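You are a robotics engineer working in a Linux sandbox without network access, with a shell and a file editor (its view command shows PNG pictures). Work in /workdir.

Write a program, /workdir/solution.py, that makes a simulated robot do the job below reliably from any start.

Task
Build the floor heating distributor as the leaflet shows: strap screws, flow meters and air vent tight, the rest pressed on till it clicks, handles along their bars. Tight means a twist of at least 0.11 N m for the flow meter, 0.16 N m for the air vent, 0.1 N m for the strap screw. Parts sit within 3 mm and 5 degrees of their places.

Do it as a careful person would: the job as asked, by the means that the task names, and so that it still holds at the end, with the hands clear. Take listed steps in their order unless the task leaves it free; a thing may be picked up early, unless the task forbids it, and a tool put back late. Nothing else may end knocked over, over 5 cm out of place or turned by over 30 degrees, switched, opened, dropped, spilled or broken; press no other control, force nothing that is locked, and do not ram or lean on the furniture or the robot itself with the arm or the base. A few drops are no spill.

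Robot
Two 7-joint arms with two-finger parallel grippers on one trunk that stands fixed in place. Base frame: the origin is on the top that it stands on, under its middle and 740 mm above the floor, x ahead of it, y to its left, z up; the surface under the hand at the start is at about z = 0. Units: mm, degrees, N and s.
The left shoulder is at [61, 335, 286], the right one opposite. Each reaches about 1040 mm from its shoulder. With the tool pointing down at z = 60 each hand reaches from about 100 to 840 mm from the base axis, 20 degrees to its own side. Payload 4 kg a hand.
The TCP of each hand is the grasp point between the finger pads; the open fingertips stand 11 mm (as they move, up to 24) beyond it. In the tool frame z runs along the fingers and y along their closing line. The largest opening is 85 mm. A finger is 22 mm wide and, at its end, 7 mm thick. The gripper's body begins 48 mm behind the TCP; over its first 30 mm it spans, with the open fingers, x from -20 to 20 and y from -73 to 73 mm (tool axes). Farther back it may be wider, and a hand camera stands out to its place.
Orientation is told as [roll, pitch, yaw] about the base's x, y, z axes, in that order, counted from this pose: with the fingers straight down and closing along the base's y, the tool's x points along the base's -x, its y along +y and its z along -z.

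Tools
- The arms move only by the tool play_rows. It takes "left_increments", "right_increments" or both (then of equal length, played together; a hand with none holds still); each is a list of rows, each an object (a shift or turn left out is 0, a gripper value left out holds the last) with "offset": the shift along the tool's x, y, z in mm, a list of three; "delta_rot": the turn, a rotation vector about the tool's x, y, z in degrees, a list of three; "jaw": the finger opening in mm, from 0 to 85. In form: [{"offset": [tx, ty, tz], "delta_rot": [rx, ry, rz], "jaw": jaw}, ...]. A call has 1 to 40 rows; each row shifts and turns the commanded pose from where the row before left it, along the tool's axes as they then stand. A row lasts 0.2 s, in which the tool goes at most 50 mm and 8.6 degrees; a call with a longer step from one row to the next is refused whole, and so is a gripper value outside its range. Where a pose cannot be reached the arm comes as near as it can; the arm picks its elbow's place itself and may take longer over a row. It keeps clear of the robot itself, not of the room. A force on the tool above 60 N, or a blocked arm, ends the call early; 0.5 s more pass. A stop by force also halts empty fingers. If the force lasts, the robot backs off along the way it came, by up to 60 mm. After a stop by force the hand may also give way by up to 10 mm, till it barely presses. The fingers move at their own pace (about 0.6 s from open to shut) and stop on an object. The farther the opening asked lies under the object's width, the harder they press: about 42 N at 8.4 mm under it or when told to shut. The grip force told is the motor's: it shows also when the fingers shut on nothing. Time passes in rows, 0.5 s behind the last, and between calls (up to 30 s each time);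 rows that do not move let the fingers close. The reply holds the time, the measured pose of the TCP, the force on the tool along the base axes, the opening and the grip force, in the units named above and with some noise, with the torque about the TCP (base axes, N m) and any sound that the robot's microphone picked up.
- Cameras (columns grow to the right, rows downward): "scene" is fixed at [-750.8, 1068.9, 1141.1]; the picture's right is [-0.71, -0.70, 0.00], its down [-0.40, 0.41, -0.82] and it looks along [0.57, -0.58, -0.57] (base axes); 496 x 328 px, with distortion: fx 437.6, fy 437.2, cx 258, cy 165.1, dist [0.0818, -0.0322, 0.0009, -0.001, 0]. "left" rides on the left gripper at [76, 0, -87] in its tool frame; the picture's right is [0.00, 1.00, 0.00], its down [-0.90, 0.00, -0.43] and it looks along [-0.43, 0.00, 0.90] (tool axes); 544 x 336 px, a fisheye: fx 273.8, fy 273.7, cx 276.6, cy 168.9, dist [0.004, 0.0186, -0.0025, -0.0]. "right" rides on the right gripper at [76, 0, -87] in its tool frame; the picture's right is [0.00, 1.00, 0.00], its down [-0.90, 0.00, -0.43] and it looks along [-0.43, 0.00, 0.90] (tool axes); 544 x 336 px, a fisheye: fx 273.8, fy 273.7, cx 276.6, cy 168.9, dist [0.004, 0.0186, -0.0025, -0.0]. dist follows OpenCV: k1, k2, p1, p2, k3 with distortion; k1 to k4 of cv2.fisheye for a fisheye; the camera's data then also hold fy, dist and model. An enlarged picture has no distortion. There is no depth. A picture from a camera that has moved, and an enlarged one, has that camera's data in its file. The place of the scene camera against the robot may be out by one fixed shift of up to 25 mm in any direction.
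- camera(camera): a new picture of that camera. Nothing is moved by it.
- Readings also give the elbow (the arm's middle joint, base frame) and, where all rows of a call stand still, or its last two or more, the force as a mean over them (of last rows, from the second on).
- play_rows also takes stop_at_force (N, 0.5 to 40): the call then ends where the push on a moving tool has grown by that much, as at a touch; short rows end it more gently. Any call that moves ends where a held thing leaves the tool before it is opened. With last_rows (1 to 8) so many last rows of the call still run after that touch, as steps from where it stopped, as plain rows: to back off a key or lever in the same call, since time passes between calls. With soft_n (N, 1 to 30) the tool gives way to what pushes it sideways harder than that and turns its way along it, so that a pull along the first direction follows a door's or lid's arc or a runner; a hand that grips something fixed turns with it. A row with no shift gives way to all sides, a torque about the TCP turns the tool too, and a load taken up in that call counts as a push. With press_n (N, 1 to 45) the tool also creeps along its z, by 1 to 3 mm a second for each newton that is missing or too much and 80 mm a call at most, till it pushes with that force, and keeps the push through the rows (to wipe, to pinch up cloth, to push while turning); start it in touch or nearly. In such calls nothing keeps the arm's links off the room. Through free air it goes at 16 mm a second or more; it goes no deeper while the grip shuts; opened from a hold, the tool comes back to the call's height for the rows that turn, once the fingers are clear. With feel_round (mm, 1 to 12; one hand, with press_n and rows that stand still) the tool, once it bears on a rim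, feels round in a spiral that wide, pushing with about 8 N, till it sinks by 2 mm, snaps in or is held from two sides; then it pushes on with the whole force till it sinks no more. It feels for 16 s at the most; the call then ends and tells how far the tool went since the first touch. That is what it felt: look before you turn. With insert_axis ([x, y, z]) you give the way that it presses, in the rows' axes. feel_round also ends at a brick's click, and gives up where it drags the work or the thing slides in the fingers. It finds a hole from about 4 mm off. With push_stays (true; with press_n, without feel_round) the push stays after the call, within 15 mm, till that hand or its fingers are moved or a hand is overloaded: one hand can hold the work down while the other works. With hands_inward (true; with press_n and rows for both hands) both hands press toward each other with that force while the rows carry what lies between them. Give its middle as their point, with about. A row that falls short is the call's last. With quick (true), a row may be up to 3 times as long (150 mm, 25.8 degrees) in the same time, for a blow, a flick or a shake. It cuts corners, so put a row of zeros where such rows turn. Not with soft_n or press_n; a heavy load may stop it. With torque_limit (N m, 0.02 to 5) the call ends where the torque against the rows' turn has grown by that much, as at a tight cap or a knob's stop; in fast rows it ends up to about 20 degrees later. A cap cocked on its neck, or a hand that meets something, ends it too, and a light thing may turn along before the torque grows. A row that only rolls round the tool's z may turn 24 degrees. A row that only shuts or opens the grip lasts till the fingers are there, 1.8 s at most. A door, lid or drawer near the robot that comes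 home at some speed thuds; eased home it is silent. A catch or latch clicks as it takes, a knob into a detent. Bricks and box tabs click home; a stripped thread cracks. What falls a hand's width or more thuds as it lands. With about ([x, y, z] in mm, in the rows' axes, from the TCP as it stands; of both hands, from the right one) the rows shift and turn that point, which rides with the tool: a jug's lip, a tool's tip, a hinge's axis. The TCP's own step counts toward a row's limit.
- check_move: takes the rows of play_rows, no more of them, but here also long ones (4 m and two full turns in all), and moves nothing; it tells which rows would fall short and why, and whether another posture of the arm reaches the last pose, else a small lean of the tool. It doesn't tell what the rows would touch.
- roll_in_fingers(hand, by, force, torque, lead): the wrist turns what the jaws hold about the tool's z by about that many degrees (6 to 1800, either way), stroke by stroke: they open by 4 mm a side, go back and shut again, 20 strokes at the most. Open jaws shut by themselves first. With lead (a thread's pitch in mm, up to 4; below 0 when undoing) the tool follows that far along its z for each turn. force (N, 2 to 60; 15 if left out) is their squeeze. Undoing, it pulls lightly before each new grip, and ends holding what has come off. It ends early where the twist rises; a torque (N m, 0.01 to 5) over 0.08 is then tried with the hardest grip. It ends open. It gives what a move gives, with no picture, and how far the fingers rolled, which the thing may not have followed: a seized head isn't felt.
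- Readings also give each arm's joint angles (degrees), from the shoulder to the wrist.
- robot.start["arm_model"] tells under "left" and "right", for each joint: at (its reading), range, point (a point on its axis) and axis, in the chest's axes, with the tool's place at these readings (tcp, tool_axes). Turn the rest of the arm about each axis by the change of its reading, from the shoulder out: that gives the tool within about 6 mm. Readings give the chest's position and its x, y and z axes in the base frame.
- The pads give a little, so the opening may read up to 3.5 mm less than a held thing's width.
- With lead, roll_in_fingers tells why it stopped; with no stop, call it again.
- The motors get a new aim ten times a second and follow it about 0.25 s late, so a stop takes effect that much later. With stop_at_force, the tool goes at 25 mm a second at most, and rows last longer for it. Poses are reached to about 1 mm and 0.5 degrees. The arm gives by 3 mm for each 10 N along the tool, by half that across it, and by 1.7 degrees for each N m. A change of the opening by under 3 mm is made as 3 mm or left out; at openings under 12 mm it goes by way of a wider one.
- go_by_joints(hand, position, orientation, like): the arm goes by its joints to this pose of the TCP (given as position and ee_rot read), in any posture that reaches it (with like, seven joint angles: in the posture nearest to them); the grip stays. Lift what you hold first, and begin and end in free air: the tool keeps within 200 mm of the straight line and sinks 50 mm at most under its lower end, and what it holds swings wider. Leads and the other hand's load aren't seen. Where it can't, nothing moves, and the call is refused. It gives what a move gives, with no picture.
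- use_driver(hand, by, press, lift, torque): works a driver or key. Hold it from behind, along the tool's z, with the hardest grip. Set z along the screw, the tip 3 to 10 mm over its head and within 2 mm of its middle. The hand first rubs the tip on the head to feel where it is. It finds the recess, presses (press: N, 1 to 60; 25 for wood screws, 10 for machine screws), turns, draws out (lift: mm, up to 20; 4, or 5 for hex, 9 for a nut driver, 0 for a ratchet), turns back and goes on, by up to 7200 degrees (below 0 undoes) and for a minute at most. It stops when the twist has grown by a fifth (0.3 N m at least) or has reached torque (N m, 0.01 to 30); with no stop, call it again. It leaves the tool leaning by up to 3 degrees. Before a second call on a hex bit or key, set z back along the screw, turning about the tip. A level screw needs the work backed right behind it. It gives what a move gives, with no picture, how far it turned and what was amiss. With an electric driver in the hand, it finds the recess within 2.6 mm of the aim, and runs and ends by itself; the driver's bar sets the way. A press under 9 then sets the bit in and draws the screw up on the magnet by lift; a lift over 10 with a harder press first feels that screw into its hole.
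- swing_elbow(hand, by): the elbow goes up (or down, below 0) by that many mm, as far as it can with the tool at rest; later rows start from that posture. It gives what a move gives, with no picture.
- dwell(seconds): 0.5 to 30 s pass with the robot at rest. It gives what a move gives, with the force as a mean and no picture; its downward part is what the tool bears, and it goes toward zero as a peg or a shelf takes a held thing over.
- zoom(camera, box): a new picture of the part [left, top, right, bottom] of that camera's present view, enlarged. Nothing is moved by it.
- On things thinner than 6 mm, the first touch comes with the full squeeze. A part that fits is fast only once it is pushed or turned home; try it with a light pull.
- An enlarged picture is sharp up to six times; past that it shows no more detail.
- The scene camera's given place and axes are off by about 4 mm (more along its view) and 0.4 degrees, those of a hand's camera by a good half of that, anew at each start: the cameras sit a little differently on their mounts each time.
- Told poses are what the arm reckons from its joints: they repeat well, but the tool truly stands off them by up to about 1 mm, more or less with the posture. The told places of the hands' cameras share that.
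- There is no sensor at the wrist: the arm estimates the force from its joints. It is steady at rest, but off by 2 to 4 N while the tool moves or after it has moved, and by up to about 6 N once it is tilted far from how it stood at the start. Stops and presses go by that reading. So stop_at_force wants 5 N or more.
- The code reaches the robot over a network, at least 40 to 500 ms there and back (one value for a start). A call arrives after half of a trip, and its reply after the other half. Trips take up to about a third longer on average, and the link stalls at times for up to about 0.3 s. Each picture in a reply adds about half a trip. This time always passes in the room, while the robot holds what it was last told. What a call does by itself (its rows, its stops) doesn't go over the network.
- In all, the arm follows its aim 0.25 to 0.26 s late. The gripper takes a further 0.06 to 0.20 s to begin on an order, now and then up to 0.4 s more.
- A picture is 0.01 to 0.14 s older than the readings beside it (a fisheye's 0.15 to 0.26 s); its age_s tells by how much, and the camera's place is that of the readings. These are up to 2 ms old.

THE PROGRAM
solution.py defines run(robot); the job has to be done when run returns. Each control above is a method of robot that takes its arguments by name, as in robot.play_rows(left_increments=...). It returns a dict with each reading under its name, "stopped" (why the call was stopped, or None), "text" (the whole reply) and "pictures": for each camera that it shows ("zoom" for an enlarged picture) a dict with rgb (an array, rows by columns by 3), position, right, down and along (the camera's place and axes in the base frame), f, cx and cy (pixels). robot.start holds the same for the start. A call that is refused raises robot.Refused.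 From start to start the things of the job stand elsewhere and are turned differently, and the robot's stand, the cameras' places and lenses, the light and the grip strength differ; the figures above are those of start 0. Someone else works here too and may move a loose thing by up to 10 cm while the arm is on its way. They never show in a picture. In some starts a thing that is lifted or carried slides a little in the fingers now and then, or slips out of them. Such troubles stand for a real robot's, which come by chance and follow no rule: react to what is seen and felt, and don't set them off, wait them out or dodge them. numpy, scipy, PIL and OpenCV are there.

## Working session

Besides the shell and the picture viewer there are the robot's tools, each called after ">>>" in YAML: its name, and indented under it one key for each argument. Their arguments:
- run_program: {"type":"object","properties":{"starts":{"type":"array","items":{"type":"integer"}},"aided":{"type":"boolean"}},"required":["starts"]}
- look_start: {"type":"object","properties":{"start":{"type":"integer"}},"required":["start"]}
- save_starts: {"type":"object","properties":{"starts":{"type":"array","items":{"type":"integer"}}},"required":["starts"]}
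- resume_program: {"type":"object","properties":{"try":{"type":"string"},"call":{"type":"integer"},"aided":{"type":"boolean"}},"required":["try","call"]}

Start 0 reads:
time: 0.0
left_position: [402.2, 468.2, 319.4]
left_ee_rot: [-0.1, 0.0, 0.0]
left_ft_force: [0.0, 0.0, 0.0]
left_wrist_torque: [0.0, 0.0, 0.0]
left_grip_width: 85.2
left_gripper_force: 0.1
left_joint angles: [10.3, 9.3, 38.8, 95.8, -6.1, 77.0, -150.5]
left_elbow: [131.9, 323.9, 700.0]
right_position: [374.6, -34.3, 318.9]
right_ee_rot: [0.0, 0.0, 0.0]
right_ft_force: [0.0, 0.0, 0.0]
right_wrist_torque: [0.0, 0.0, 0.0]
right_grip_width: 85.2
right_gripper_force: 0.1
right_joint angles: [38.7, 17.3, -6.1, 83.8, 1.8, 79.1, 135.1]
right_elbow: [160.0, -256.2, 687.9]
chest position: [-0.1, -0.0, 285.9]
chest axes: [[1.0, 0.0, 0.0], [0.0, 1.0, 0.0], [0.0, 0.0, 1.0]]
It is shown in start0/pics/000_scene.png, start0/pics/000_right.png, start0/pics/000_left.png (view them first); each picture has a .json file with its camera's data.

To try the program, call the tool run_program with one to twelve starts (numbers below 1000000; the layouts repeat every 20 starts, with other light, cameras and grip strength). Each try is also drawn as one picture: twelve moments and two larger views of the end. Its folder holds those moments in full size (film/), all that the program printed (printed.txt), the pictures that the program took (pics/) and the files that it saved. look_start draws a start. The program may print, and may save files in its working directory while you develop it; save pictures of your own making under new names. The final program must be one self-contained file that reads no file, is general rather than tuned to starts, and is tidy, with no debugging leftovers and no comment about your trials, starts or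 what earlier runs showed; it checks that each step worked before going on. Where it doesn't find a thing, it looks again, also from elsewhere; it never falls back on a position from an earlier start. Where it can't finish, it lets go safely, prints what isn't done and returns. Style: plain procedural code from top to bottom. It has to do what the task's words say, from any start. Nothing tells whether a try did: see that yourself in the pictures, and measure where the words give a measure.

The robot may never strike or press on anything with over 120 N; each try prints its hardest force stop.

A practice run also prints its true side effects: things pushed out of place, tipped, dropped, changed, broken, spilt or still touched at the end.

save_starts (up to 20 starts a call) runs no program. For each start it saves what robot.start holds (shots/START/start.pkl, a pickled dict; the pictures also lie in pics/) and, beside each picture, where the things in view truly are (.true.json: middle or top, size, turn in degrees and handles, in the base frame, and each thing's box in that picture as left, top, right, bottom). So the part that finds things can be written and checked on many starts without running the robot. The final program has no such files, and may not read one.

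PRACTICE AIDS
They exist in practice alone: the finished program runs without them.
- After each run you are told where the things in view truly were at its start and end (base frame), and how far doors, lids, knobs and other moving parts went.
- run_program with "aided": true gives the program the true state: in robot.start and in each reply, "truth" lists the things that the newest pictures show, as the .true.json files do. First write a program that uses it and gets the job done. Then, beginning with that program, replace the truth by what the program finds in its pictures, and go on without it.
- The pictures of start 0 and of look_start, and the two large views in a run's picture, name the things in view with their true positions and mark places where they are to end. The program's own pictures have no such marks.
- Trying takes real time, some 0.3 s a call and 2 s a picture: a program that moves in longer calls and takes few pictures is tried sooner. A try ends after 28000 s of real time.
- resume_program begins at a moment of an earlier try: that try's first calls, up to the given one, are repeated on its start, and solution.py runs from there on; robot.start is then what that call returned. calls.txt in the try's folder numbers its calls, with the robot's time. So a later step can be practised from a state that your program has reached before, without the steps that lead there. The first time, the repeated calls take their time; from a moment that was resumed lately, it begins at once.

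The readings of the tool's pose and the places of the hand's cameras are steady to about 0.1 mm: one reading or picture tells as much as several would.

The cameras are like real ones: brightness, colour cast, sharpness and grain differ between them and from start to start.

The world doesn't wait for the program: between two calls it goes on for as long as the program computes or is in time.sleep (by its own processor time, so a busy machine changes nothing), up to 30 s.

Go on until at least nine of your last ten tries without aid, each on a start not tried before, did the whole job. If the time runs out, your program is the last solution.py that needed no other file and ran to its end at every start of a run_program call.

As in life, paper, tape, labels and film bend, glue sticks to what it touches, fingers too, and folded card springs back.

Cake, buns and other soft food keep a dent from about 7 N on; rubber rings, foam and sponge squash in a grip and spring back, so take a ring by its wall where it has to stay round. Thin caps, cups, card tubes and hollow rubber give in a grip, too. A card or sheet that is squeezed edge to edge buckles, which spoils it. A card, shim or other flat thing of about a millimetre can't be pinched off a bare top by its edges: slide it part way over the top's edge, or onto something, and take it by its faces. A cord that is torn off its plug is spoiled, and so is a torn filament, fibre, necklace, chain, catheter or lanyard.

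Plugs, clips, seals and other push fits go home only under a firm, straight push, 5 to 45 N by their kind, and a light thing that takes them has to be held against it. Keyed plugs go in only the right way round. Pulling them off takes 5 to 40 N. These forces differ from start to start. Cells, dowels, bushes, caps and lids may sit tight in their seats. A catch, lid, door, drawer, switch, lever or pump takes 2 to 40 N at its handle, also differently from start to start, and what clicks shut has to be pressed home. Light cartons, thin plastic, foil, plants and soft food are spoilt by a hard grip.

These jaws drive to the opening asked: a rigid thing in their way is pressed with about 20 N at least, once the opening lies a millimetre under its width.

```bash
cd /workdir; ls -laR . | head -60; cat start0/pics/*.json; nproc; free -g; python3 -c "import cv2, scipy, numpy; print(cv2.__version__, scipy.__version__, numpy.__version__)"
```

```text
.:
total 16
drwxr-xr-x  4 agent agent 4096 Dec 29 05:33 .
drwxr-xr-x 22 root  root  4096 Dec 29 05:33 ..
drwxr-xr-x  2 agent agent 4096 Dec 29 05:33 pics
drwxr-xr-x  3 agent agent 4096 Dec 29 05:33 start0

./pics:
total 8
drwxr-xr-x 2 agent agent 4096 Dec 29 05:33 .
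drwxr-xr-x 4 agent agent 4096 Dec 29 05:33 ..

./start0:
total 12
drwxr-xr-x 3 agent agent 4096 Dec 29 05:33 .
drwxr-xr-x 4 agent agent 4096 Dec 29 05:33 ..
drwxr-xr-x 2 agent agent 4096 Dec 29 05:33 pics

./start0/pics:
total 840
drwxr-xr-x 2 agent agent   4096 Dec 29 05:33 .
drwxr-xr-x 3 agent agent   4096 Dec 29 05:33 ..
-rw-r--r-- 1 agent agent    267 Jan  1  1970 000_left.json
-rw-r--r-- 1 agent agent 293125 Jan  1  1970 000_left.png
-rw-r--r-- 1 agent agent    267 Jan  1  1970 000_right.json
-rw-r--r-- 1 agent agent 290147 Jan  1  1970 000_right.png
-rw-r--r-- 1 agent agent    274 Jan  1  1970 000_scene.json
-rw-r--r-- 1 agent agent 252088 Jan  1  1970 000_scene.png
{"position": [326.1, 468.4, 407.2], "right": [-0.0007, 1.0, -0.0021], "down": [0.9025, 0.0015, 0.4307], "along": [0.4307, -0.0016, -0.9025], "f": 273.8, "cx": 276.6, "cy": 168.9, "fy": 273.7, "dist": [0.004, 0.0186, -0.0025, -0.0], "model": "fisheye", "age_s": 0.159}{"position": [298.2, -33.9, 405.9], "right": [-0.0004, 1.0, -0.0009], "down": [0.9026, 0.0007, 0.4306], "along": [0.4306, -0.0006, -0.9026], "f": 273.8, "cx": 276.6, "cy": 168.9, "fy": 273.7, "dist": [0.004, 0.0186, -0.0025, -0.0], "model": "fisheye", "age_s": 0.165}{"position": [-750.8, 1068.9, 1141.1], "right": [-0.7143, -0.6999, 0.0], "down": [-0.4018, 0.41, -0.8188], "along": [0.5731, -0.5848, -0.5741], "f": 437.6, "cx": 258.0, "cy": 165.1, "fy": 437.2, "dist": [0.0818, -0.0322, 0.0009, -0.001, 0], "model": "radial", "age_s": 0.07}2
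               total        used        free      shared  buff/cache   available
Mem:               3           0           3           0           0           3
Swap:              0           0           0
4.12.0 1.16.1 2.3.5
```

View /workdir/start0/pics/000_scene.png

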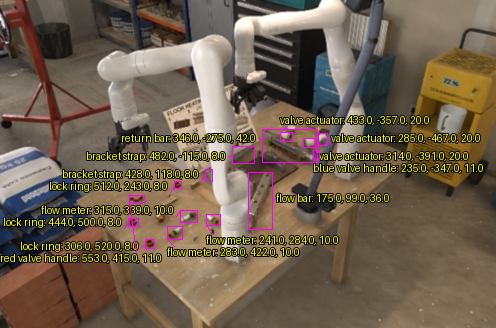

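View /workdir/start0/pics/000_right.png

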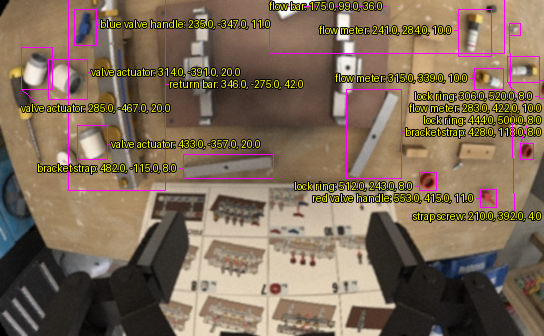

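View /workdir/start0/pics/000_left.png

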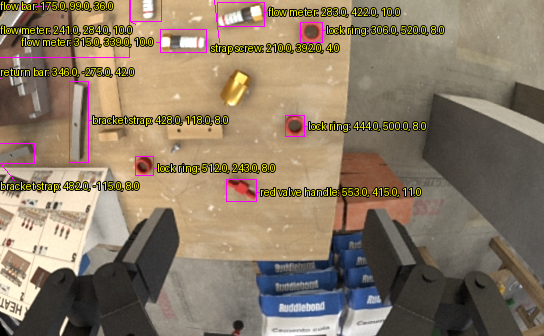

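>>> save_starts:
  starts: [0,1,2,3,4,5,6,7,8,9,10,11,12,13,14,15,16,17,18,19]

```text
shots/0: start.pkl, pics/000_scene.true.json, pics/000_right.true.json, pics/000_left.true.json
shots/1: start.pkl, pics/000_scene.true.json, pics/000_right.true.json, pics/000_left.true.json
shots/2: start.pkl, pics/000_scene.true.json, pics/000_right.true.json, pics/000_left.true.json
shots/3: start.pkl, pics/000_scene.true.json, pics/000_right.true.json, pics/000_left.true.json
shots/4: start.pkl, pics/000_scene.true.json, pics/000_right.true.json, pics/000_left.true.json
shots/5: start.pkl, pics/000_scene.true.json, pics/000_right.true.json, pics/000_left.true.json
shots/6: start.pkl, pics/000_scene.true.json, pics/000_right.true.json, pics/000_left.true.json
shots/7: start.pkl, pics/000_scene.true.json, pics/000_right.true.json, pics/000_left.true.json
shots/8: start.pkl, pics/000_scene.true.json, pics/000_right.true.json, pics/000_left.true.json
shots/9: start.pkl, pics/000_scene.true.json, pics/000_right.true.json, pics/000_left.true.json
shots/10: start.pkl, pics/000_scene.true.json, pics/000_right.true.json, pics/000_left.true.json
shots/11: start.pkl, pics/000_scene.true.json, pics/000_right.true.json, pics/000_left.true.json
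shots/12: start.pkl, pics/000_scene.true.json, pics/000_right.true.json, pics/000_left.true.json
shots/13: start.pkl, pics/000_scene.true.json, pics/000_right.true.json, pics/000_left.true.json
shots/14: start.pkl, pics/000_scene.true.json, pics/000_right.true.json, pics/000_left.true.json
shots/15: start.pkl, pics/000_scene.true.json, pics/000_right.true.json, pics/000_left.true.json
shots/16: start.pkl, pics/000_scene.true.json, pics/000_right.true.json, pics/000_left.true.json
shots/17: start.pkl, pics/000_scene.true.json, pics/000_right.true.json, pics/000_left.true.json
shots/18: start.pkl, pics/000_scene.true.json, pics/000_right.true.json, pics/000_left.true.json
shots/19: start.pkl, pics/000_scene.true.json, pics/000_right.true.json, pics/000_left.true.json
```

>>> look_start:
  start: 1

```text
time: 0.0
left_position: [427.1, 619.6, 291.7]
left_ee_rot: [0.0, 0.0, 0.0]
left_ft_force: [0.0, 0.0, 0.0]
left_wrist_torque: [0.0, 0.0, 0.0]
left_grip_width: 85.1
left_gripper_force: 0.1
left_joint angles: [-22.7, 23.2, 23.7, 81.5, -9.3, 77.3, -133.2]
left_elbow: [213.0, 400.0, 672.1]
right_position: [375.2, 27.0, 274.4]
right_ee_rot: [0.0, 0.0, 0.0]
right_ft_force: [0.0, 0.0, 0.0]
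right_wrist_torque: [0.0, 0.0, 0.0]
right_grip_width: 85.1
right_gripper_force: 0.1
right_joint angles: [48.4, 24.3, 0.0, 81.4, 0.0, 74.3, 131.6]
right_elbow: [179.0, -204.0, 669.2]
chest position: [-0.1, -0.2, 285.9]
chest axes: [[1.0, 0.0004, 0.0], [-0.0004, 1.0, 0.0], [0.0, 0.0, 1.0]]
pictures: runs/002_start1/pics/000_scene.png, runs/002_start1/pics/000_right.png, runs/002_start1/pics/000_left.png
```

```bash
cd /workdir; python3 -c "
import json,pickle
for c in ['scene','left','right']:
    print(c); 
    d=json.load(open(f'shots/0/pics/000_{c}.true.json'))
    if isinstance(d,dict):
        for k,v in d.items():
            if isinstance(v,list):
                print(k)
                for x in v: print('  ',x)
            else: print(k,v)
    else:
        for x in d: print(x)
s=pickle.load(open('shots/0/start.pkl','rb'))
for k,v in s.items():
    if k!='pictures': print(k,v)
print({k:list(v.keys()) for k,v in s['pictures'].items()})
"; ls shots/0 shots/0/pics
```

```text
scene
time_s 0.0
things
   {'name': 'flow bar', 'centre': [175.0, 99.0, 36.0], 'size': [310.0, 40.0, 72.0], 'yaw': -61.0, 'tilt': 0, 'foot_top_z': [0.0, 72.0], 'box': [248, 172, 272, 229]}
   {'name': 'return bar', 'centre': [346.0, -275.0, 42.0], 'size': [310.0, 40.0, 72.0], 'yaw': 0.0, 'tilt': 0, 'foot_top_z': [6.0, 78.0], 'box': [262, 129, 317, 162]}
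   {'name': 'bracket strap', 'centre': [428.0, 118.0, 8.0], 'size': [18.0, 146.0, 15.0], 'yaw': -110.0, 'tilt': 1, 'foot_top_z': [0.0, 17.0], 'box': [205, 169, 212, 181]}
   {'name': 'bracket strap', 'centre': [482.0, -115.0, 8.0], 'size': [18.0, 146.0, 15.0], 'yaw': 8.0, 'tilt': 0, 'foot_top_z': [0.0, 15.0], 'box': [232, 146, 254, 163]}
   {'name': 'flow meter', 'centre': [241.0, 284.0, 10.0], 'size': [25.0, 25.0, 61.0], 'yaw': -1.0, 'tilt': 96, 'foot_top_z': [-5.0, 26.0], 'box': [206, 214, 220, 225]}
   {'name': 'flow meter', 'centre': [315.0, 339.0, 10.0], 'size': [25.0, 25.0, 61.0], 'yaw': 84.0, 'tilt': 96, 'foot_top_z': [-5.0, 26.0], 'box': [180, 210, 197, 222]}
   {'name': 'flow meter', 'centre': [283.0, 422.0, 10.0], 'size': [25.0, 25.0, 61.0], 'yaw': -78.0, 'tilt': 96, 'foot_top_z': [-5.0, 26.0], 'box': [167, 226, 182, 239]}
   {'name': 'lock ring', 'centre': [444.0, 500.0, 8.0], 'size': [29.0, 29.0, 15.0], 'yaw': -90.0, 'tilt': 0, 'foot_top_z': [0.0, 15.0], 'box': [128, 218, 138, 226]}
   {'name': 'lock ring', 'centre': [306.0, 520.0, 8.0], 'size': [29.0, 29.0, 15.0], 'yaw': -89.0, 'tilt': 0, 'foot_top_z': [0.0, 15.0], 'box': [145, 239, 154, 248]}
   {'name': 'lock ring', 'centre': [512.0, 243.0, 8.0], 'size': [29.0, 29.0, 15.0], 'yaw': -26.0, 'tilt': 0, 'foot_top_z': [0.0, 15.0], 'box': [174, 181, 181, 188]}
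   {'name': 'valve actuator', 'centre': [433.0, -357.0, 20.0], 'size': [40.0, 40.0, 52.0], 'yaw': 13.0, 'tilt': 90, 'foot_top_z': [0.0, 40.0], 'box': [280, 132, 292, 141]}
   {'name': 'valve actuator', 'centre': [314.0, -391.0, 20.0], 'size': [40.0, 40.0, 52.0], 'yaw': -123.0, 'tilt': 90, 'foot_top_z': [0.0, 40.0], 'box': [303, 138, 315, 147]}
   {'name': 'valve actuator', 'centre': [285.0, -467.0, 20.0], 'size': [40.0, 40.0, 52.0], 'yaw': -40.0, 'tilt': 90, 'foot_top_z': [0.0, 40.0], 'box': [318, 133, 327, 145]}
   {'name': 'red valve handle', 'centre': [553.0, 415.0, 11.0], 'size': [54.0, 18.0, 21.0], 'yaw': 56.0, 'tilt': 0, 'foot_top_z': [0.0, 21.0], 'box': [129, 195, 144, 202]}
   {'name': 'blue valve handle', 'centre': [235.0, -347.0, 11.0], 'size': [54.0, 18.0, 21.0], 'yaw': 152.0, 'tilt': 0, 'foot_top_z': [0.0, 21.0], 'box': [313, 150, 319, 158]}
   {'name': 'strap screw', 'centre': [210.0, 392.0, 4.0], 'size': [11.0, 11.0, 20.0], 'yaw': 113.0, 'tilt': 79, 'foot_top_z': [-3.0, 12.0]}
left
time_s 0.0
things
   {'name': 'flow bar', 'centre': [175.0, 99.0, 36.0], 'size': [310.0, 40.0, 72.0], 'yaw': -61.0, 'tilt': 0, 'foot_top_z': [0.0, 72.0], 'box': [-15, -102, 129, 57]}
   {'name': 'return bar', 'centre': [346.0, -275.0, 42.0], 'size': [310.0, 40.0, 72.0], 'yaw': 0.0, 'tilt': 0, 'foot_top_z': [6.0, 78.0], 'box': [-44, 75, -12, 171]}
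   {'name': 'bracket strap', 'centre': [428.0, 118.0, 8.0], 'size': [18.0, 146.0, 15.0], 'yaw': -110.0, 'tilt': 1, 'foot_top_z': [0.0, 17.0], 'box': [69, 81, 88, 162]}
   {'name': 'bracket strap', 'centre': [482.0, -115.0, 8.0], 'size': [18.0, 146.0, 15.0], 'yaw': 8.0, 'tilt': 0, 'foot_top_z': [0.0, 15.0], 'box': [-5, 143, 34, 163]}
   {'name': 'flow meter', 'centre': [241.0, 284.0, 10.0], 'size': [25.0, 25.0, 61.0], 'yaw': -1.0, 'tilt': 96, 'foot_top_z': [-5.0, 26.0], 'box': [130, -26, 161, 21]}
   {'name': 'flow meter', 'centre': [315.0, 339.0, 10.0], 'size': [25.0, 25.0, 61.0], 'yaw': 84.0, 'tilt': 96, 'foot_top_z': [-5.0, 26.0], 'box': [160, 29, 206, 52]}
   {'name': 'flow meter', 'centre': [283.0, 422.0, 10.0], 'size': [25.0, 25.0, 61.0], 'yaw': -78.0, 'tilt': 96, 'foot_top_z': [-5.0, 26.0], 'box': [217, 2, 264, 26]}
   {'name': 'lock ring', 'centre': [444.0, 500.0, 8.0], 'size': [29.0, 29.0, 15.0], 'yaw': -90.0, 'tilt': 0, 'foot_top_z': [0.0, 15.0], 'box': [285, 115, 304, 136]}
   {'name': 'lock ring', 'centre': [306.0, 520.0, 8.0], 'size': [29.0, 29.0, 15.0], 'yaw': -89.0, 'tilt': 0, 'foot_top_z': [0.0, 15.0], 'box': [300, 22, 322, 42]}
   {'name': 'lock ring', 'centre': [512.0, 243.0, 8.0], 'size': [29.0, 29.0, 15.0], 'yaw': -26.0, 'tilt': 0, 'foot_top_z': [0.0, 15.0], 'box': [135, 156, 153, 175]}
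   {'name': 'valve actuator', 'centre': [433.0, -357.0, 20.0], 'size': [40.0, 40.0, 52.0], 'yaw': 13.0, 'tilt': 90, 'foot_top_z': [0.0, 40.0]}
   {'name': 'valve actuator', 'centre': [314.0, -391.0, 20.0], 'size': [40.0, 40.0, 52.0], 'yaw': -123.0, 'tilt': 90, 'foot_top_z': [0.0, 40.0]}
   {'name': 'valve actuator', 'centre': [285.0, -467.0, 20.0], 'size': [40.0, 40.0, 52.0], 'yaw': -40.0, 'tilt': 90, 'foot_top_z': [0.0, 40.0]}
   {'name': 'red valve handle', 'centre': [553.0, 415.0, 11.0], 'size': [54.0, 18.0, 21.0], 'yaw': 56.0, 'tilt': 0, 'foot_top_z': [0.0, 21.0], 'box': [226, 179, 256, 201]}
   {'name': 'blue valve handle', 'centre': [235.0, -347.0, 11.0], 'size': [54.0, 18.0, 21.0], 'yaw': 152.0, 'tilt': 0, 'foot_top_z': [0.0, 21.0]}
   {'name': 'strap screw', 'centre': [210.0, 392.0, 4.0], 'size': [11.0, 11.0, 20.0], 'yaw': 113.0, 'tilt': 79, 'foot_top_z': [-3.0, 12.0], 'box': [211, -35, 227, -25]}
right
time_s 0.0
things
   {'name': 'flow bar', 'centre': [175.0, 99.0, 36.0], 'size': [310.0, 40.0, 72.0], 'yaw': -61.0, 'tilt': 0, 'foot_top_z': [0.0, 72.0], 'box': [269, -103, 504, 53]}
   {'name': 'return bar', 'centre': [346.0, -275.0, 42.0], 'size': [310.0, 40.0, 72.0], 'yaw': 0.0, 'tilt': 0, 'foot_top_z': [6.0, 78.0], 'box': [68, -27, 165, 190]}
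   {'name': 'bracket strap', 'centre': [428.0, 118.0, 8.0], 'size': [18.0, 146.0, 15.0], 'yaw': -110.0, 'tilt': 1, 'foot_top_z': [0.0, 17.0], 'box': [346, 89, 401, 178]}
   {'name': 'bracket strap', 'centre': [482.0, -115.0, 8.0], 'size': [18.0, 146.0, 15.0], 'yaw': 8.0, 'tilt': 0, 'foot_top_z': [0.0, 15.0], 'box': [183, 154, 273, 178]}
   {'name': 'flow meter', 'centre': [241.0, 284.0, 10.0], 'size': [25.0, 25.0, 61.0], 'yaw': -1.0, 'tilt': 96, 'foot_top_z': [-5.0, 26.0], 'box': [458, 9, 491, 56]}
   {'name': 'flow meter', 'centre': [315.0, 339.0, 10.0], 'size': [25.0, 25.0, 61.0], 'yaw': 84.0, 'tilt': 96, 'foot_top_z': [-5.0, 26.0], 'box': [474, 68, 503, 89]}
   {'name': 'flow meter', 'centre': [283.0, 422.0, 10.0], 'size': [25.0, 25.0, 61.0], 'yaw': -78.0, 'tilt': 96, 'foot_top_z': [-5.0, 26.0], 'box': [507, 56, 539, 82]}
   {'name': 'lock ring', 'centre': [444.0, 500.0, 8.0], 'size': [29.0, 29.0, 15.0], 'yaw': -90.0, 'tilt': 0, 'foot_top_z': [0.0, 15.0], 'box': [520, 143, 533, 159]}
   {'name': 'lock ring', 'centre': [306.0, 520.0, 8.0], 'size': [29.0, 29.0, 15.0], 'yaw': -89.0, 'tilt': 0, 'foot_top_z': [0.0, 15.0], 'box': [539, 80, 555, 98]}
   {'name': 'lock ring', 'centre': [512.0, 243.0, 8.0], 'size': [29.0, 29.0, 15.0], 'yaw': -26.0, 'tilt': 0, 'foot_top_z': [0.0, 15.0], 'box': [419, 172, 436, 190]}
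   {'name': 'valve actuator', 'centre': [433.0, -357.0, 20.0], 'size': [40.0, 40.0, 52.0], 'yaw': 13.0, 'tilt': 90, 'foot_top_z': [0.0, 40.0], 'box': [77, 125, 107, 159]}
   {'name': 'valve actuator', 'centre': [314.0, -391.0, 20.0], 'size': [40.0, 40.0, 52.0], 'yaw': -123.0, 'tilt': 90, 'foot_top_z': [0.0, 40.0], 'box': [48, 59, 87, 99]}
   {'name': 'valve actuator', 'centre': [285.0, -467.0, 20.0], 'size': [40.0, 40.0, 52.0], 'yaw': -40.0, 'tilt': 90, 'foot_top_z': [0.0, 40.0], 'box': [21, 47, 52, 89]}
   {'name': 'red valve handle', 'centre': [553.0, 415.0, 11.0], 'size': [54.0, 18.0, 21.0], 'yaw': 56.0, 'tilt': 0, 'foot_top_z': [0.0, 21.0], 'box': [480, 189, 496, 207]}
   {'name': 'blue valve handle', 'centre': [235.0, -347.0, 11.0], 'size': [54.0, 18.0, 21.0], 'yaw': 152.0, 'tilt': 0, 'foot_top_z': [0.0, 21.0], 'box': [74, 9, 96, 45]}
   {'name': 'strap screw', 'centre': [210.0, 392.0, 4.0], 'size': [11.0, 11.0, 20.0], 'yaw': 113.0, 'tilt': 79, 'foot_top_z': [-3.0, 12.0], 'box': [509, 23, 520, 35]}
stopped None
text time: 0.0
left_position: [402.2, 468.2, 319.4]
left_ee_rot: [-0.1, 0.0, 0.0]
left_ft_force: [0.0, 0.0, 0.0]
left_wrist_torque: [0.0, 0.0, 0.0]
left_grip_width: 85.2
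left_gripper_force: 0.1
left_joint angles: [10.3, 9.3, 38.8, 95.8, -6.1, 77.0, -150.5]
left_elbow: [131.9, 323.9, 700.0]
right_position: [374.6, -34.3, 318.9]
right_ee_rot: [0.0, 0.0, 0.0]
right_ft_force: [0.0, 0.0, 0.0]
right_wrist_torque: [0.0, 0.0, 0.0]
right_grip_width: 85.2
right_gripper_force: 0.1
right_joint angles: [38.7, 17.3, -6.1, 83.8, 1.8, 79.1, 135.1]
right_elbow: [160.0, -256.2, 687.9]
chest position: [-0.1, -0.0, 285.9]
chest axes: [[1.0, 0.0, 0.0], [0.0, 1.0, 0.0], [0.0, 0.0, 1.0]]
time 0.0
left_position [402.2, 468.2, 319.4]
left_ee_rot [-0.1, 0.0, 0.0]
left_ft_force [0.0, 0.0, 0.0]
left_wrist_torque [0.0, 0.0, 0.0]
left_grip_width 85.2
left_gripper_force 0.1
left_joint angles [10.3, 9.3, 38.8, 95.8, -6.1, 77.0, -150.5]
left_elbow [131.9, 323.9, 700.0]
right_position [374.6, -34.3, 318.9]
right_ee_rot [0.0, 0.0, 0.0]
right_ft_force [0.0, 0.0, 0.0]
right_wrist_torque [0.0, 0.0, 0.0]
right_grip_width 85.2
right_gripper_force 0.1
right_joint angles [38.7, 17.3, -6.1, 83.8, 1.8, 79.1, 135.1]
right_elbow [160.0, -256.2, 687.9]
chest position [-0.1, -0.0, 285.9]
chest axes [[1.0, 0.0, 0.0], [0.0, 1.0, 0.0], [0.0, 0.0, 1.0]]
arm_model {'left': {'at': [10.26, 9.35, 38.75, 95.76, -6.06, 77.03, -150.51], 'range': [[-175.0, 175.0], [-126.0, 126.0], [-175.0, 175.0], [2.0, 145.0], [-175.0, 175.0], [-117.0, 117.0], [-175.0, 175.0]], 'point': [[60.0, 330.0, -128.3], [61.0, 335.3, 0.0], [95.7, 335.5, 207.6], [132.3, 323.8, 414.6], [312.1, 418.1, 367.0], [402.1, 468.7, 343.2], [402.1, 468.4, 175.7]], 'axis': [[0.0, 0.0, -1.0], [0.1782, 0.984, 0.0], [0.1598, -0.0289, 0.9867], [-0.4689, 0.8774, 0.1017], [0.8483, 0.4794, -0.2251], [-0.4922, 0.8705, -0.0012], [-0.0001, -0.0014, -1.0]], 'slides': [False, False, False, False, False, False, False], 'tcp': [402.1, 468.2, 33.7],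 'tool_axes': [[-1.0, 0.0001, 0.0001], [0.0001, 1.0, -0.0014], [-0.0001, -0.0014, -1.0]]}, 'right': {'at': [38.69, 17.28, -6.07, 83.76, 1.83, 79.08, 135.15], 'range': [[-175.0, 175.0], [-126.0, 126.0], [-175.0, 175.0], [2.0, 145.0], [-175.0, 175.0], [-117.0, 117.0], [-175.0, 175.0]], 'point': [[60.0, -330.0, -128.3], [63.4, -334.2, 0.0], [116.1, -300.1, 200.9], [160.5, -256.5, 402.0], [301.1, -107.7, 362.6], [374.7, -34.2, 342.5], [374.6, -34.1, 175.1]], 'axis': [[0.0, 0.0, 1.0], [-0.6251, 0.7806, 0.0], [-0.2319, -0.1857, -0.9548], [-0.7004, 0.7131, 0.0314], [-0.6963, -0.6922, 0.1898], [-0.705, 0.7092, 0.0], [0.0003, 0.0003, 1.0]], 'slides': [False, False, False, False, False, False, False], 'tcp': [374.5, -34.2, 33.0], 'tool_axes': [[-1.0, 0.0004, 0.0003], [0.0004, 1.0, -0.0003], [-0.0003, -0.0003, -1.0]]}}
{'scene': ['position', 'right', 'down', 'along', 'f', 'cx', 'cy', 'fy', 'dist', 'model', 'age_s', 'rgb'], 'right': ['position', 'right', 'down', 'along', 'f', 'cx', 'cy', 'fy', 'dist', 'model', 'age_s', 'rgb'], 'left': ['position', 'right', 'down', 'along', 'f', 'cx', 'cy', 'fy', 'dist', 'model', 'age_s', 'rgb']}
shots/0:
pics
start.pkl

shots/0/pics:
000_left.json
000_left.png
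000_left.true.json
000_right.json
000_right.png
000_right.true.json
000_scene.json
000_scene.png
000_scene.true.json
```

View /workdir/runs/002_start1/pics/000_scene.png

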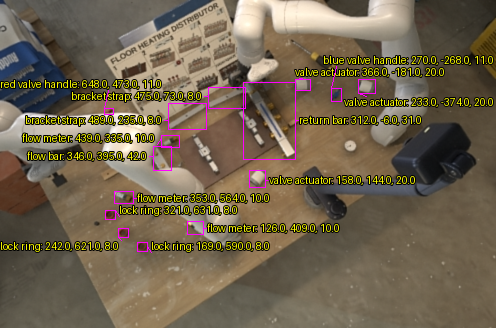

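View /workdir/runs/002_start1/pics/000_right.png

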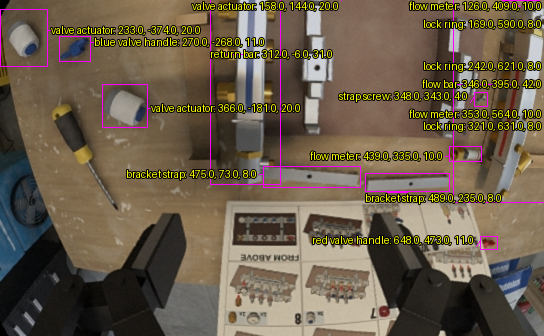

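```bash
cd /workdir; python3 -c "
import json,pickle
for i in range(20):
    s=pickle.load(open(f'shots/{i}/start.pkl','rb'))
    print('==',i,s['left_position'],s['right_position'],s['pictures']['scene']['position'],s['pictures']['scene']['rgb'].shape,s['pictures']['left']['rgb'].shape,s['pictures']['left']['f'], s['chest position'])
    seen=[]
    for c in ['scene','left','right']:
        d=json.load(open(f'shots/{i}/pics/000_{c}.true.json'))
        for t in d['things']:
            k=(t['name'],tuple(t['centre']),t['yaw'],t['tilt'])
            if k not in seen: seen.append(k)
    seen.sort()
    print('; '.join(f'{k[0]} {[int(x) for x in k[1]]} {int(k[2])}/{k[3]}' for k in seen))
"
```

```text
== 0 [402.2, 468.2, 319.4] [374.6, -34.3, 318.9] [-750.8 1068.9 1141.1] (328, 496, 3) (336, 544, 3) 273.8 [-0.1, -0.0, 285.9]
blue valve handle [235, -347, 11] 152/0; bracket strap [428, 118, 8] -110/1; bracket strap [482, -115, 8] 8/0; flow bar [175, 99, 36] -61/0; flow meter [241, 284, 10] -1/96; flow meter [283, 422, 10] -78/96; flow meter [315, 339, 10] 84/96; lock ring [306, 520, 8] -89/0; lock ring [444, 500, 8] -90/0; lock ring [512, 243, 8] -26/0; red valve handle [553, 415, 11] 56/0; return bar [346, -275, 42] 0/0; strap screw [210, 392, 4] 113/79; valve actuator [285, -467, 20] -40/90; valve actuator [314, -391, 20] -123/90; valve actuator [433, -357, 20] 13/90
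== 1 [427.1, 619.6, 291.7] [375.2, 27.0, 274.4] [-132.1  338.8 1498.4] (328, 496, 3) (336, 544, 3) 273.8 [-0.1, -0.2, 285.9]
blue valve handle [270, -268, 11] -69/0; bracket strap [475, 73, 8] -6/0; bracket strap [489, 235, 8] 2/0; flow bar [346, 395, 42] 0/0; flow meter [126, 409, 10] -160/96; flow meter [353, 564, 10] 34/96; flow meter [439, 335, 10] 86/96; lock ring [169, 590, 8] -56/0; lock ring [242, 621, 8] -128/0; lock ring [321, 631, 8] -119/0; red valve handle [648, 473, 11] -76/0; return bar [312, -6, 31] 177/90; strap screw [348, 343, 4] -48/79; valve actuator [158, 144, 20] -71/90; valve actuator [233, -374, 20] 38/90; valve actuator [366, -181, 20] 63/90
== 2 [485.1, 600.2, 279.5] [375.8, 13.9, 377.3] [ -327.3 -1198.9  1225.6] (328, 496, 3) (336, 544, 3) 273.8 [0.0, 0.2, 285.9]
blue valve handle [201, -449, 11] 79/0; bracket strap [131, 79, 8] 154/0; bracket strap [487, 171, 8] -4/0; flow bar [381, 390, 20] 160/90; flow meter [300, 256, 10] 60/95; flow meter [311, 581, 10] 18/96; flow meter [440, 153, 10] 71/96; lock ring [207, 83, 8] 111/0; lock ring [322, 510, 8] -65/0; lock ring [415, 465, 8] 13/0; red valve handle [192, 201, 11] -138/0; return bar [346, -175, 42] 0/0; strap screw [294, 527, 4] 52/79; valve actuator [285, -256, 20] 112/90; valve actuator [313, -353, 20] -65/90; valve actuator [394, -324, 20] -66/90
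== 3 [422.6, 560.1, 368.4] [375.5, 26.0, 342.7] [-148.2 1054.5 1078.8] (328, 496, 3) (336, 544, 3) 273.8 [-0.2, -0.0, 285.9]
blue valve handle [133, -61, 11] -69/0; bracket strap [577, -277, 8] -89/0; bracket strap [609, 376, 8] -155/0; flow bar [324, 284, 42] 1/0; flow meter [301, 623, 10] 76/96; flow meter [439, 547, 10] 47/95; flow meter [485, 354, 10] 92/96; lock ring [133, 492, 8] -138/0; lock ring [335, 482, 8] 42/0; lock ring [515, 552, 8] -90/0; red valve handle [251, 486, 11] -153/0; return bar [346, -175, 42] 0/0; strap screw [532, 418, 4] 173/79; valve actuator [184, -75, 20] -176/90; valve actuator [198, -1, 20] 78/90; valve actuator [279, -318, 20] -99/90
== 4 [469.4, 602.4, 272.1] [371.5, 58.5, 295.6] [ -68.3  270.6 1060.3] (328, 496, 3) (336, 544, 3) 273.8 [-0.0, 0.0, 285.8]
blue valve handle [203, -248, 11] -155/0; bracket strap [140, 72, 8] -51/0; bracket strap [449, 168, 8] 6/0; flow bar [348, 344, 26] -2/65; flow meter [205, 219, 10] 102/96; flow meter [361, 639, 10] 0/96; flow meter [468, 611, 10] -72/96; lock ring [143, 217, 8] 45/0; lock ring [167, 439, 8] 3/0; lock ring [470, 450, 8] -147/0; red valve handle [126, 611, 11] 113/0; return bar [346, -75, 42] 0/0; strap screw [344, 507, 4] -73/79; valve actuator [63, -167, 20] -161/90; valve actuator [78, -79, 20] 146/90; valve actuator [442, -196, 20] -49/90
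== 5 [413.7, 200.7, 366.8] [433.9, -152.3, 279.5] [-603.8  750.4 1428.8] (328, 496, 3) (336, 544, 3) 273.8 [0.1, -0.0, 285.8]
blue valve handle [253, -474, 11] -93/0; bracket strap [473, -178, 8] -21/0; bracket strap [573, 236, 8] -72/0; flow bar [346, 95, 42] 0/0; flow meter [152, -161, 10] 56/96; flow meter [364, 301, 10] 72/96; flow meter [482, -79, 10] -112/96; lock ring [317, 158, 8] -11/0; lock ring [472, 0, 8] -41/0; lock ring [534, 348, 8] -129/0; red valve handle [254, 340, 11] -11/0; return bar [346, -375, 42] 0/0; strap screw [391, 179, 4] -20/79; valve actuator [43, -472, 20] 178/90; valve actuator [116, -84, 20] 161/90; valve actuator [365, -571, 20] -66/90
== 6 [398.4, 463.8, 307.5] [376.3, 8.6, 316.9] [-127.   925.6  727.6] (328, 496, 3) (336, 544, 3) 273.8 [0.0, -0.1, 285.8]
blue valve handle [367, -251, 11] -5/0; bracket strap [430, 47, 8] 161/1; bracket strap [489, 223, 8] 0/0; flow bar [211, 453, 36] 1/0; flow meter [136, 266, 10] 16/96; flow meter [437, 695, 10] 53/96; flow meter [468, 472, 10] -33/96; lock ring [213, 398, 8] 2/0; lock ring [293, 639, 8] 100/0; lock ring [538, 530, 8] -87/0; red valve handle [175, 706, 11] -2/0; return bar [346, -75, 42] 0/0; strap screw [277, 579, 4] -35/79; valve actuator [204, 19, 20] -98/90; valve actuator [263, -169, 20] -138/90; valve actuator [431, -151, 20] -168/90
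== 7 [424.4, 176.3, 327.5] [409.3, -210.0, 358.7] [ -25.   118.7 1159.3] (328, 496, 3) (336, 544, 3) 273.8 [0.1, 0.0, 285.8]
blue valve handle [479, -552, 11] -160/0; bracket strap [429, -269, 8] -33/1; bracket strap [455, -59, 8] 177/0; flow bar [346, 95, 42] 0/0; flow meter [135, -91, 10] -62/96; flow meter [298, 273, 10] 74/96; flow meter [404, 414, 10] 96/95; lock ring [126, -20, 8] -31/0; lock ring [210, 23, 8] -127/0; lock ring [548, 124, 8] 14/0; red valve handle [277, 196, 11] 34/0; return bar [459, -413, 36] -170/0; strap screw [153, 43, 4] 106/79; valve actuator [152, -233, 20] 62/90; valve actuator [216, -541, 20] -123/90; valve actuator [325, -531, 20] 102/90
== 8 [361.4, 104.8, 346.7] [460.8, -288.9, 270.8] [   41.9 -1043.    465.7] (328, 496, 3) (336, 544, 3) 273.8 [0.1, -0.0, 285.9]
blue valve handle [467, -520, 11] -104/0; bracket strap [470, -259, 8] 0/0; bracket strap [489, -46, 8] 173/0; flow bar [203, -60, 36] -100/0; flow meter [352, 192, 10] 160/96; flow meter [369, 412, 10] -14/96; flow meter [424, 60, 10] -121/95; lock ring [74, 52, 8] -21/0; lock ring [438, 4, 8] -151/0; lock ring [582, 195, 8] 44/0; red valve handle [303, 332, 11] -133/0; return bar [346, -375, 42] 0/0; strap screw [179, 147, 4] 98/79; valve actuator [186, -446, 20] 166/90; valve actuator [265, -469, 20] 69/90; valve actuator [556, -517, 20] -42/90
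== 9 [373.4, 268.0, 331.7] [433.9, -151.5, 345.8] [ -45.7   73.2 1123.5] (328, 496, 3) (336, 544, 3) 273.8 [0.1, -0.1, 285.9]
blue valve handle [338, -519, 11] -13/0; bracket strap [459, -239, 8] 8/0; bracket strap [460, -59, 8] -172/0; flow bar [346, 95, 42] 0/0; flow meter [323, 207, 10] 131/96; flow meter [349, 328, 10] 71/95; flow meter [596, 161, 10] -121/96; lock ring [8, 135, 8] 37/0; lock ring [168, -118, 8] 164/0; lock ring [249, 402, 8] -132/0; red valve handle [220, 239, 11] -126/0; return bar [346, -375, 42] 0/0; strap screw [519, 226, 4] 7/79; valve actuator [22, -421, 20] 52/90; valve actuator [237, -483, 20] 26/90; valve actuator [436, -447, 20] 19/90
== 10 [384.7, 487.2, 325.4] [374.1, 34.2, 325.4] [-393.  -972.2 1488.6] (328, 496, 3) (336, 544, 3) 273.8 [-0.0, 0.2, 285.8]
blue valve handle [73, -73, 11] -9/0; bracket strap [227, 73, 9] -15/0; bracket strap [452, 71, 8] 0/0; flow bar [346, 195, 42] 0/0; flow meter [216, 420, 10] 122/95; flow meter [257, 535, 10] 147/96; flow meter [574, 228, 10] -32/96; lock ring [148, 157, 8] 102/0; lock ring [149, 105, 8] 154/0; lock ring [459, 438, 8] 13/0; red valve handle [296, 354, 11] 27/0; return bar [346, -275, 42] 0/0; strap screw [406, 261, 4] -4/79; valve actuator [27, -237, 20] -17/90; valve actuator [191, -59, 20] 59/90; valve actuator [377, -433, 20] 79/90
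== 11 [427.1, 169.5, 326.4] [444.5, -120.2, 271.5] [  10.3   80.8 1058. ] (328, 496, 3) (336, 544, 3) 273.8 [0.1, 0.1, 285.8]
blue valve handle [108, -454, 11] -88/0; bracket strap [486, -253, 8] -7/0; bracket strap [488, -55, 8] -4/0; flow bar [346, 95, 42] 0/0; flow meter [292, 207, 10] -19/95; flow meter [320, 320, 10] -113/96; flow meter [540, 319, 10] -150/96; lock ring [357, 153, 8] -161/0; lock ring [375, 227, 8] -121/0; lock ring [602, 116, 8] -42/0; red valve handle [182, 351, 11] -36/0; return bar [346, -375, 42] 0/0; strap screw [146, -40, 4] -159/79; valve actuator [267, -472, 20] -32/90; valve actuator [349, -445, 20] 165/90; valve actuator [525, -457, 20] 144/90
== 12 [438.5, 138.4, 341.5] [412.1, -205.8, 369.9] [ -59.7 -146.2 1142. ] (328, 496, 3) (336, 544, 3) 273.8 [0.3, 0.1, 285.8]
blue valve handle [121, -449, 11] 131/0; bracket strap [456, -40, 8] -154/0; bracket strap [461, -257, 8] 19/0; flow bar [346, 95, 42] 0/0; flow meter [164, -124, 10] 144/95; flow meter [255, 327, 10] -93/96; flow meter [586, 186, 10] 17/96; lock ring [127, -46, 8] -170/0; lock ring [341, 268, 8] 22/0; lock ring [517, 238, 8] -115/0; red valve handle [71, 145, 11] -84/0; return bar [346, -375, 42] 0/0; strap screw [598, 139, 4] -16/79; valve actuator [21, -444, 20] -177/90; valve actuator [158, -552, 20] -22/90; valve actuator [263, -451, 20] -19/90
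== 13 [518.5, 510.6, 293.1] [375.6, -19.4, 326.5] [-170.8  470.5  988.7] (328, 496, 3) (336, 544, 3) 273.8 [0.0, 0.0, 285.8]
blue valve handle [225, -420, 11] -98/0; bracket strap [190, 89, 8] 151/0; bracket strap [474, -143, 8] 9/0; flow bar [346, 195, 42] 0/0; flow meter [209, 381, 10] -156/96; flow meter [477, 259, 10] 115/96; flow meter [484, 122, 10] 116/96; lock ring [103, 440, 8] -43/0; lock ring [294, 462, 8] 139/0; lock ring [447, 12, 8] -45/0; red valve handle [157, 292, 11] 60/0; return bar [380, -329, 36] 173/0; strap screw [554, 300, 4] 175/79; valve actuator [159, -218, 20] -154/90; valve actuator [161, -115, 20] -45/90; valve actuator [481, -415, 20] 157/90
== 14 [394.0, 238.1, 346.0] [456.0, -56.0, 368.8] [ -16.3  153.7 1190.2] (328, 496, 3) (336, 544, 3) 273.8 [0.2, 0.1, 285.9]
blue valve handle [221, -496, 11] -153/0; bracket strap [461, -246, 8] -15/0; bracket strap [480, -48, 8] 165/0; flow bar [346, 95, 42] 0/0; flow meter [54, 140, 10] 111/95; flow meter [321, 386, 10] -88/96; flow meter [533, 196, 10] 50/96; lock ring [199, 206, 8] 99/0; lock ring [437, 162, 8] -146/0; lock ring [447, 398, 8] 28/0; red valve handle [317, 241, 11] 97/0; return bar [346, -375, 42] 0/0; strap screw [142, 289, 4] 4/79; valve actuator [90, -512, 20] -125/90; valve actuator [201, -279, 20] 63/90; valve actuator [389, -448, 20] -1/90
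== 15 [401.1, 502.6, 336.4] [373.9, 36.0, 301.3] [-190.8 -305.5  861.1] (328, 496, 3) (336, 544, 3) 273.8 [-0.0, -0.1, 285.7]
blue valve handle [258, -198, 11] 56/0; bracket strap [368, -29, 8] 93/0; bracket strap [548, 460, 8] -84/0; flow bar [346, 395, 42] 0/0; flow meter [350, 515, 10] 127/96; flow meter [504, 562, 10] 65/95; flow meter [535, 404, 10] -6/96; lock ring [196, 225, 8] 130/0; lock ring [454, 670, 8] -112/0; lock ring [540, 620, 8] 175/0; red valve handle [274, 672, 11] 1/0; return bar [346, -75, 42] 0/0; strap screw [281, 503, 4] -148/79; valve actuator [99, -148, 20] -39/90; valve actuator [131, 131, 20] -130/90; valve actuator [391, -210, 20] -40/90
== 16 [411.7, 467.4, 288.7] [372.0, 56.7, 273.6] [-215.9  808.8  680.9] (328, 496, 3) (336, 544, 3) 273.8 [-0.2, -0.1, 285.9]
blue valve handle [414, -251, 11] -56/0; bracket strap [455, -19, 8] 3/0; bracket strap [481, 184, 8] -8/0; flow bar [346, 295, 42] 0/0; flow meter [155, 271, 10] -72/96; flow meter [203, 421, 10] -13/96; flow meter [344, 485, 10] 94/96; lock ring [358, 259, 8] 157/0; lock ring [360, 640, 8] 81/0; lock ring [427, 243, 8] 168/0; red valve handle [51, 232, 11] -143/0; return bar [346, -175, 42] 0/0; strap screw [673, 340, 4] -94/79; valve actuator [278, -420, 20] -11/90; valve actuator [287, -258, 20] -81/90; valve actuator [516, -258, 20] -124/90
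== 17 [488.1, 538.2, 318.9] [371.3, 63.9, 293.4] [ -587.6 -1412.9  1543.5] (328, 496, 3) (336, 544, 3) 273.8 [0.1, -0.1, 285.7]
blue valve handle [178, -247, 11] 132/0; bracket strap [457, 45, 8] 154/0; bracket strap [641, 401, 8] 144/0; flow bar [346, 295, 42] 0/0; flow meter [137, 146, 10] 132/95; flow meter [254, 372, 10] 11/96; flow meter [254, 610, 10] 114/96; lock ring [231, 513, 8] 97/0; lock ring [414, 539, 8] 99/0; lock ring [527, 455, 8] -56/0; red valve handle [292, 472, 11] -55/0; return bar [346, -175, 42] 0/0; strap screw [482, 208, 4] 99/79; valve actuator [119, -141, 20] -176/90; valve actuator [316, -305, 20] 21/90; valve actuator [438, -325, 20] -134/90
== 18 [506.8, 413.9, 284.5] [367.7, -80.0, 346.2] [-107.8  -84.5 1112.8] (328, 496, 3) (336, 544, 3) 273.8 [-0.0, 0.2, 285.8]
blue valve handle [375, -433, 11] -97/0; bracket strap [187, -133, 8] 6/0; bracket strap [468, -109, 8] 156/0; flow bar [346, 195, 42] 0/0; flow meter [145, 70, 10] -82/96; flow meter [244, 244, 10] -38/96; flow meter [596, 252, 10] 160/96; lock ring [224, 348, 8] -85/0; lock ring [386, 294, 8] 164/0; lock ring [435, 466, 8] 21/0; red valve handle [179, 482, 11] 19/0; return bar [346, -275, 42] 0/0; strap screw [134, 408, 4] -84/79; valve actuator [219, -454, 20] -78/90; valve actuator [292, -523, 20] 25/90; valve actuator [492, -364, 20] 159/90
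== 19 [395.6, 373.5, 292.5] [373.9, 42.0, 342.4] [-150.   -16.  1113.1] (328, 496, 3) (336, 544, 3) 273.8 [-0.1, 0.0, 285.8]
blue valve handle [52, -220, 11] -161/0; bracket strap [441, 57, 8] 0/0; bracket strap [477, 123, 8] -2/0; flow bar [346, 245, 42] 0/0; flow meter [122, 16, 10] 174/96; flow meter [361, 524, 10] 34/96; flow meter [384, 432, 10] -121/96; lock ring [125, 99, 8] -51/0; lock ring [208, 519, 8] -25/0; lock ring [502, 301, 8] -41/0; red valve handle [361, 321, 11] -130/0; return bar [346, -225, 42] 0/0; strap screw [438, 171, 4] 114/79; valve actuator [87, -445, 20] 55/90; valve actuator [150, -65, 20] -104/90; valve actuator [307, -316, 20] -42/90
```

```bash
cd /workdir; mkdir -p tmp; python3 -c "
import pickle,cv2,numpy as np
ims=[]
for i in range(20):
    s=pickle.load(open(f'shots/{i}/start.pkl','rb'))
    im=cv2.resize(s['pictures']['scene']['rgb'],(496,328))
    im=im.copy();cv2.putText(im,str(i),(5,20),0,0.7,(255,255,0),2)
    ims.append(im)
M=np.vstack([np.hstack(ims[r*4:r*4+4]) for r in range(5)])
cv2.imwrite('tmp/scenes.png',M[:,:,::-1])
"
```

```text
(no output)
```

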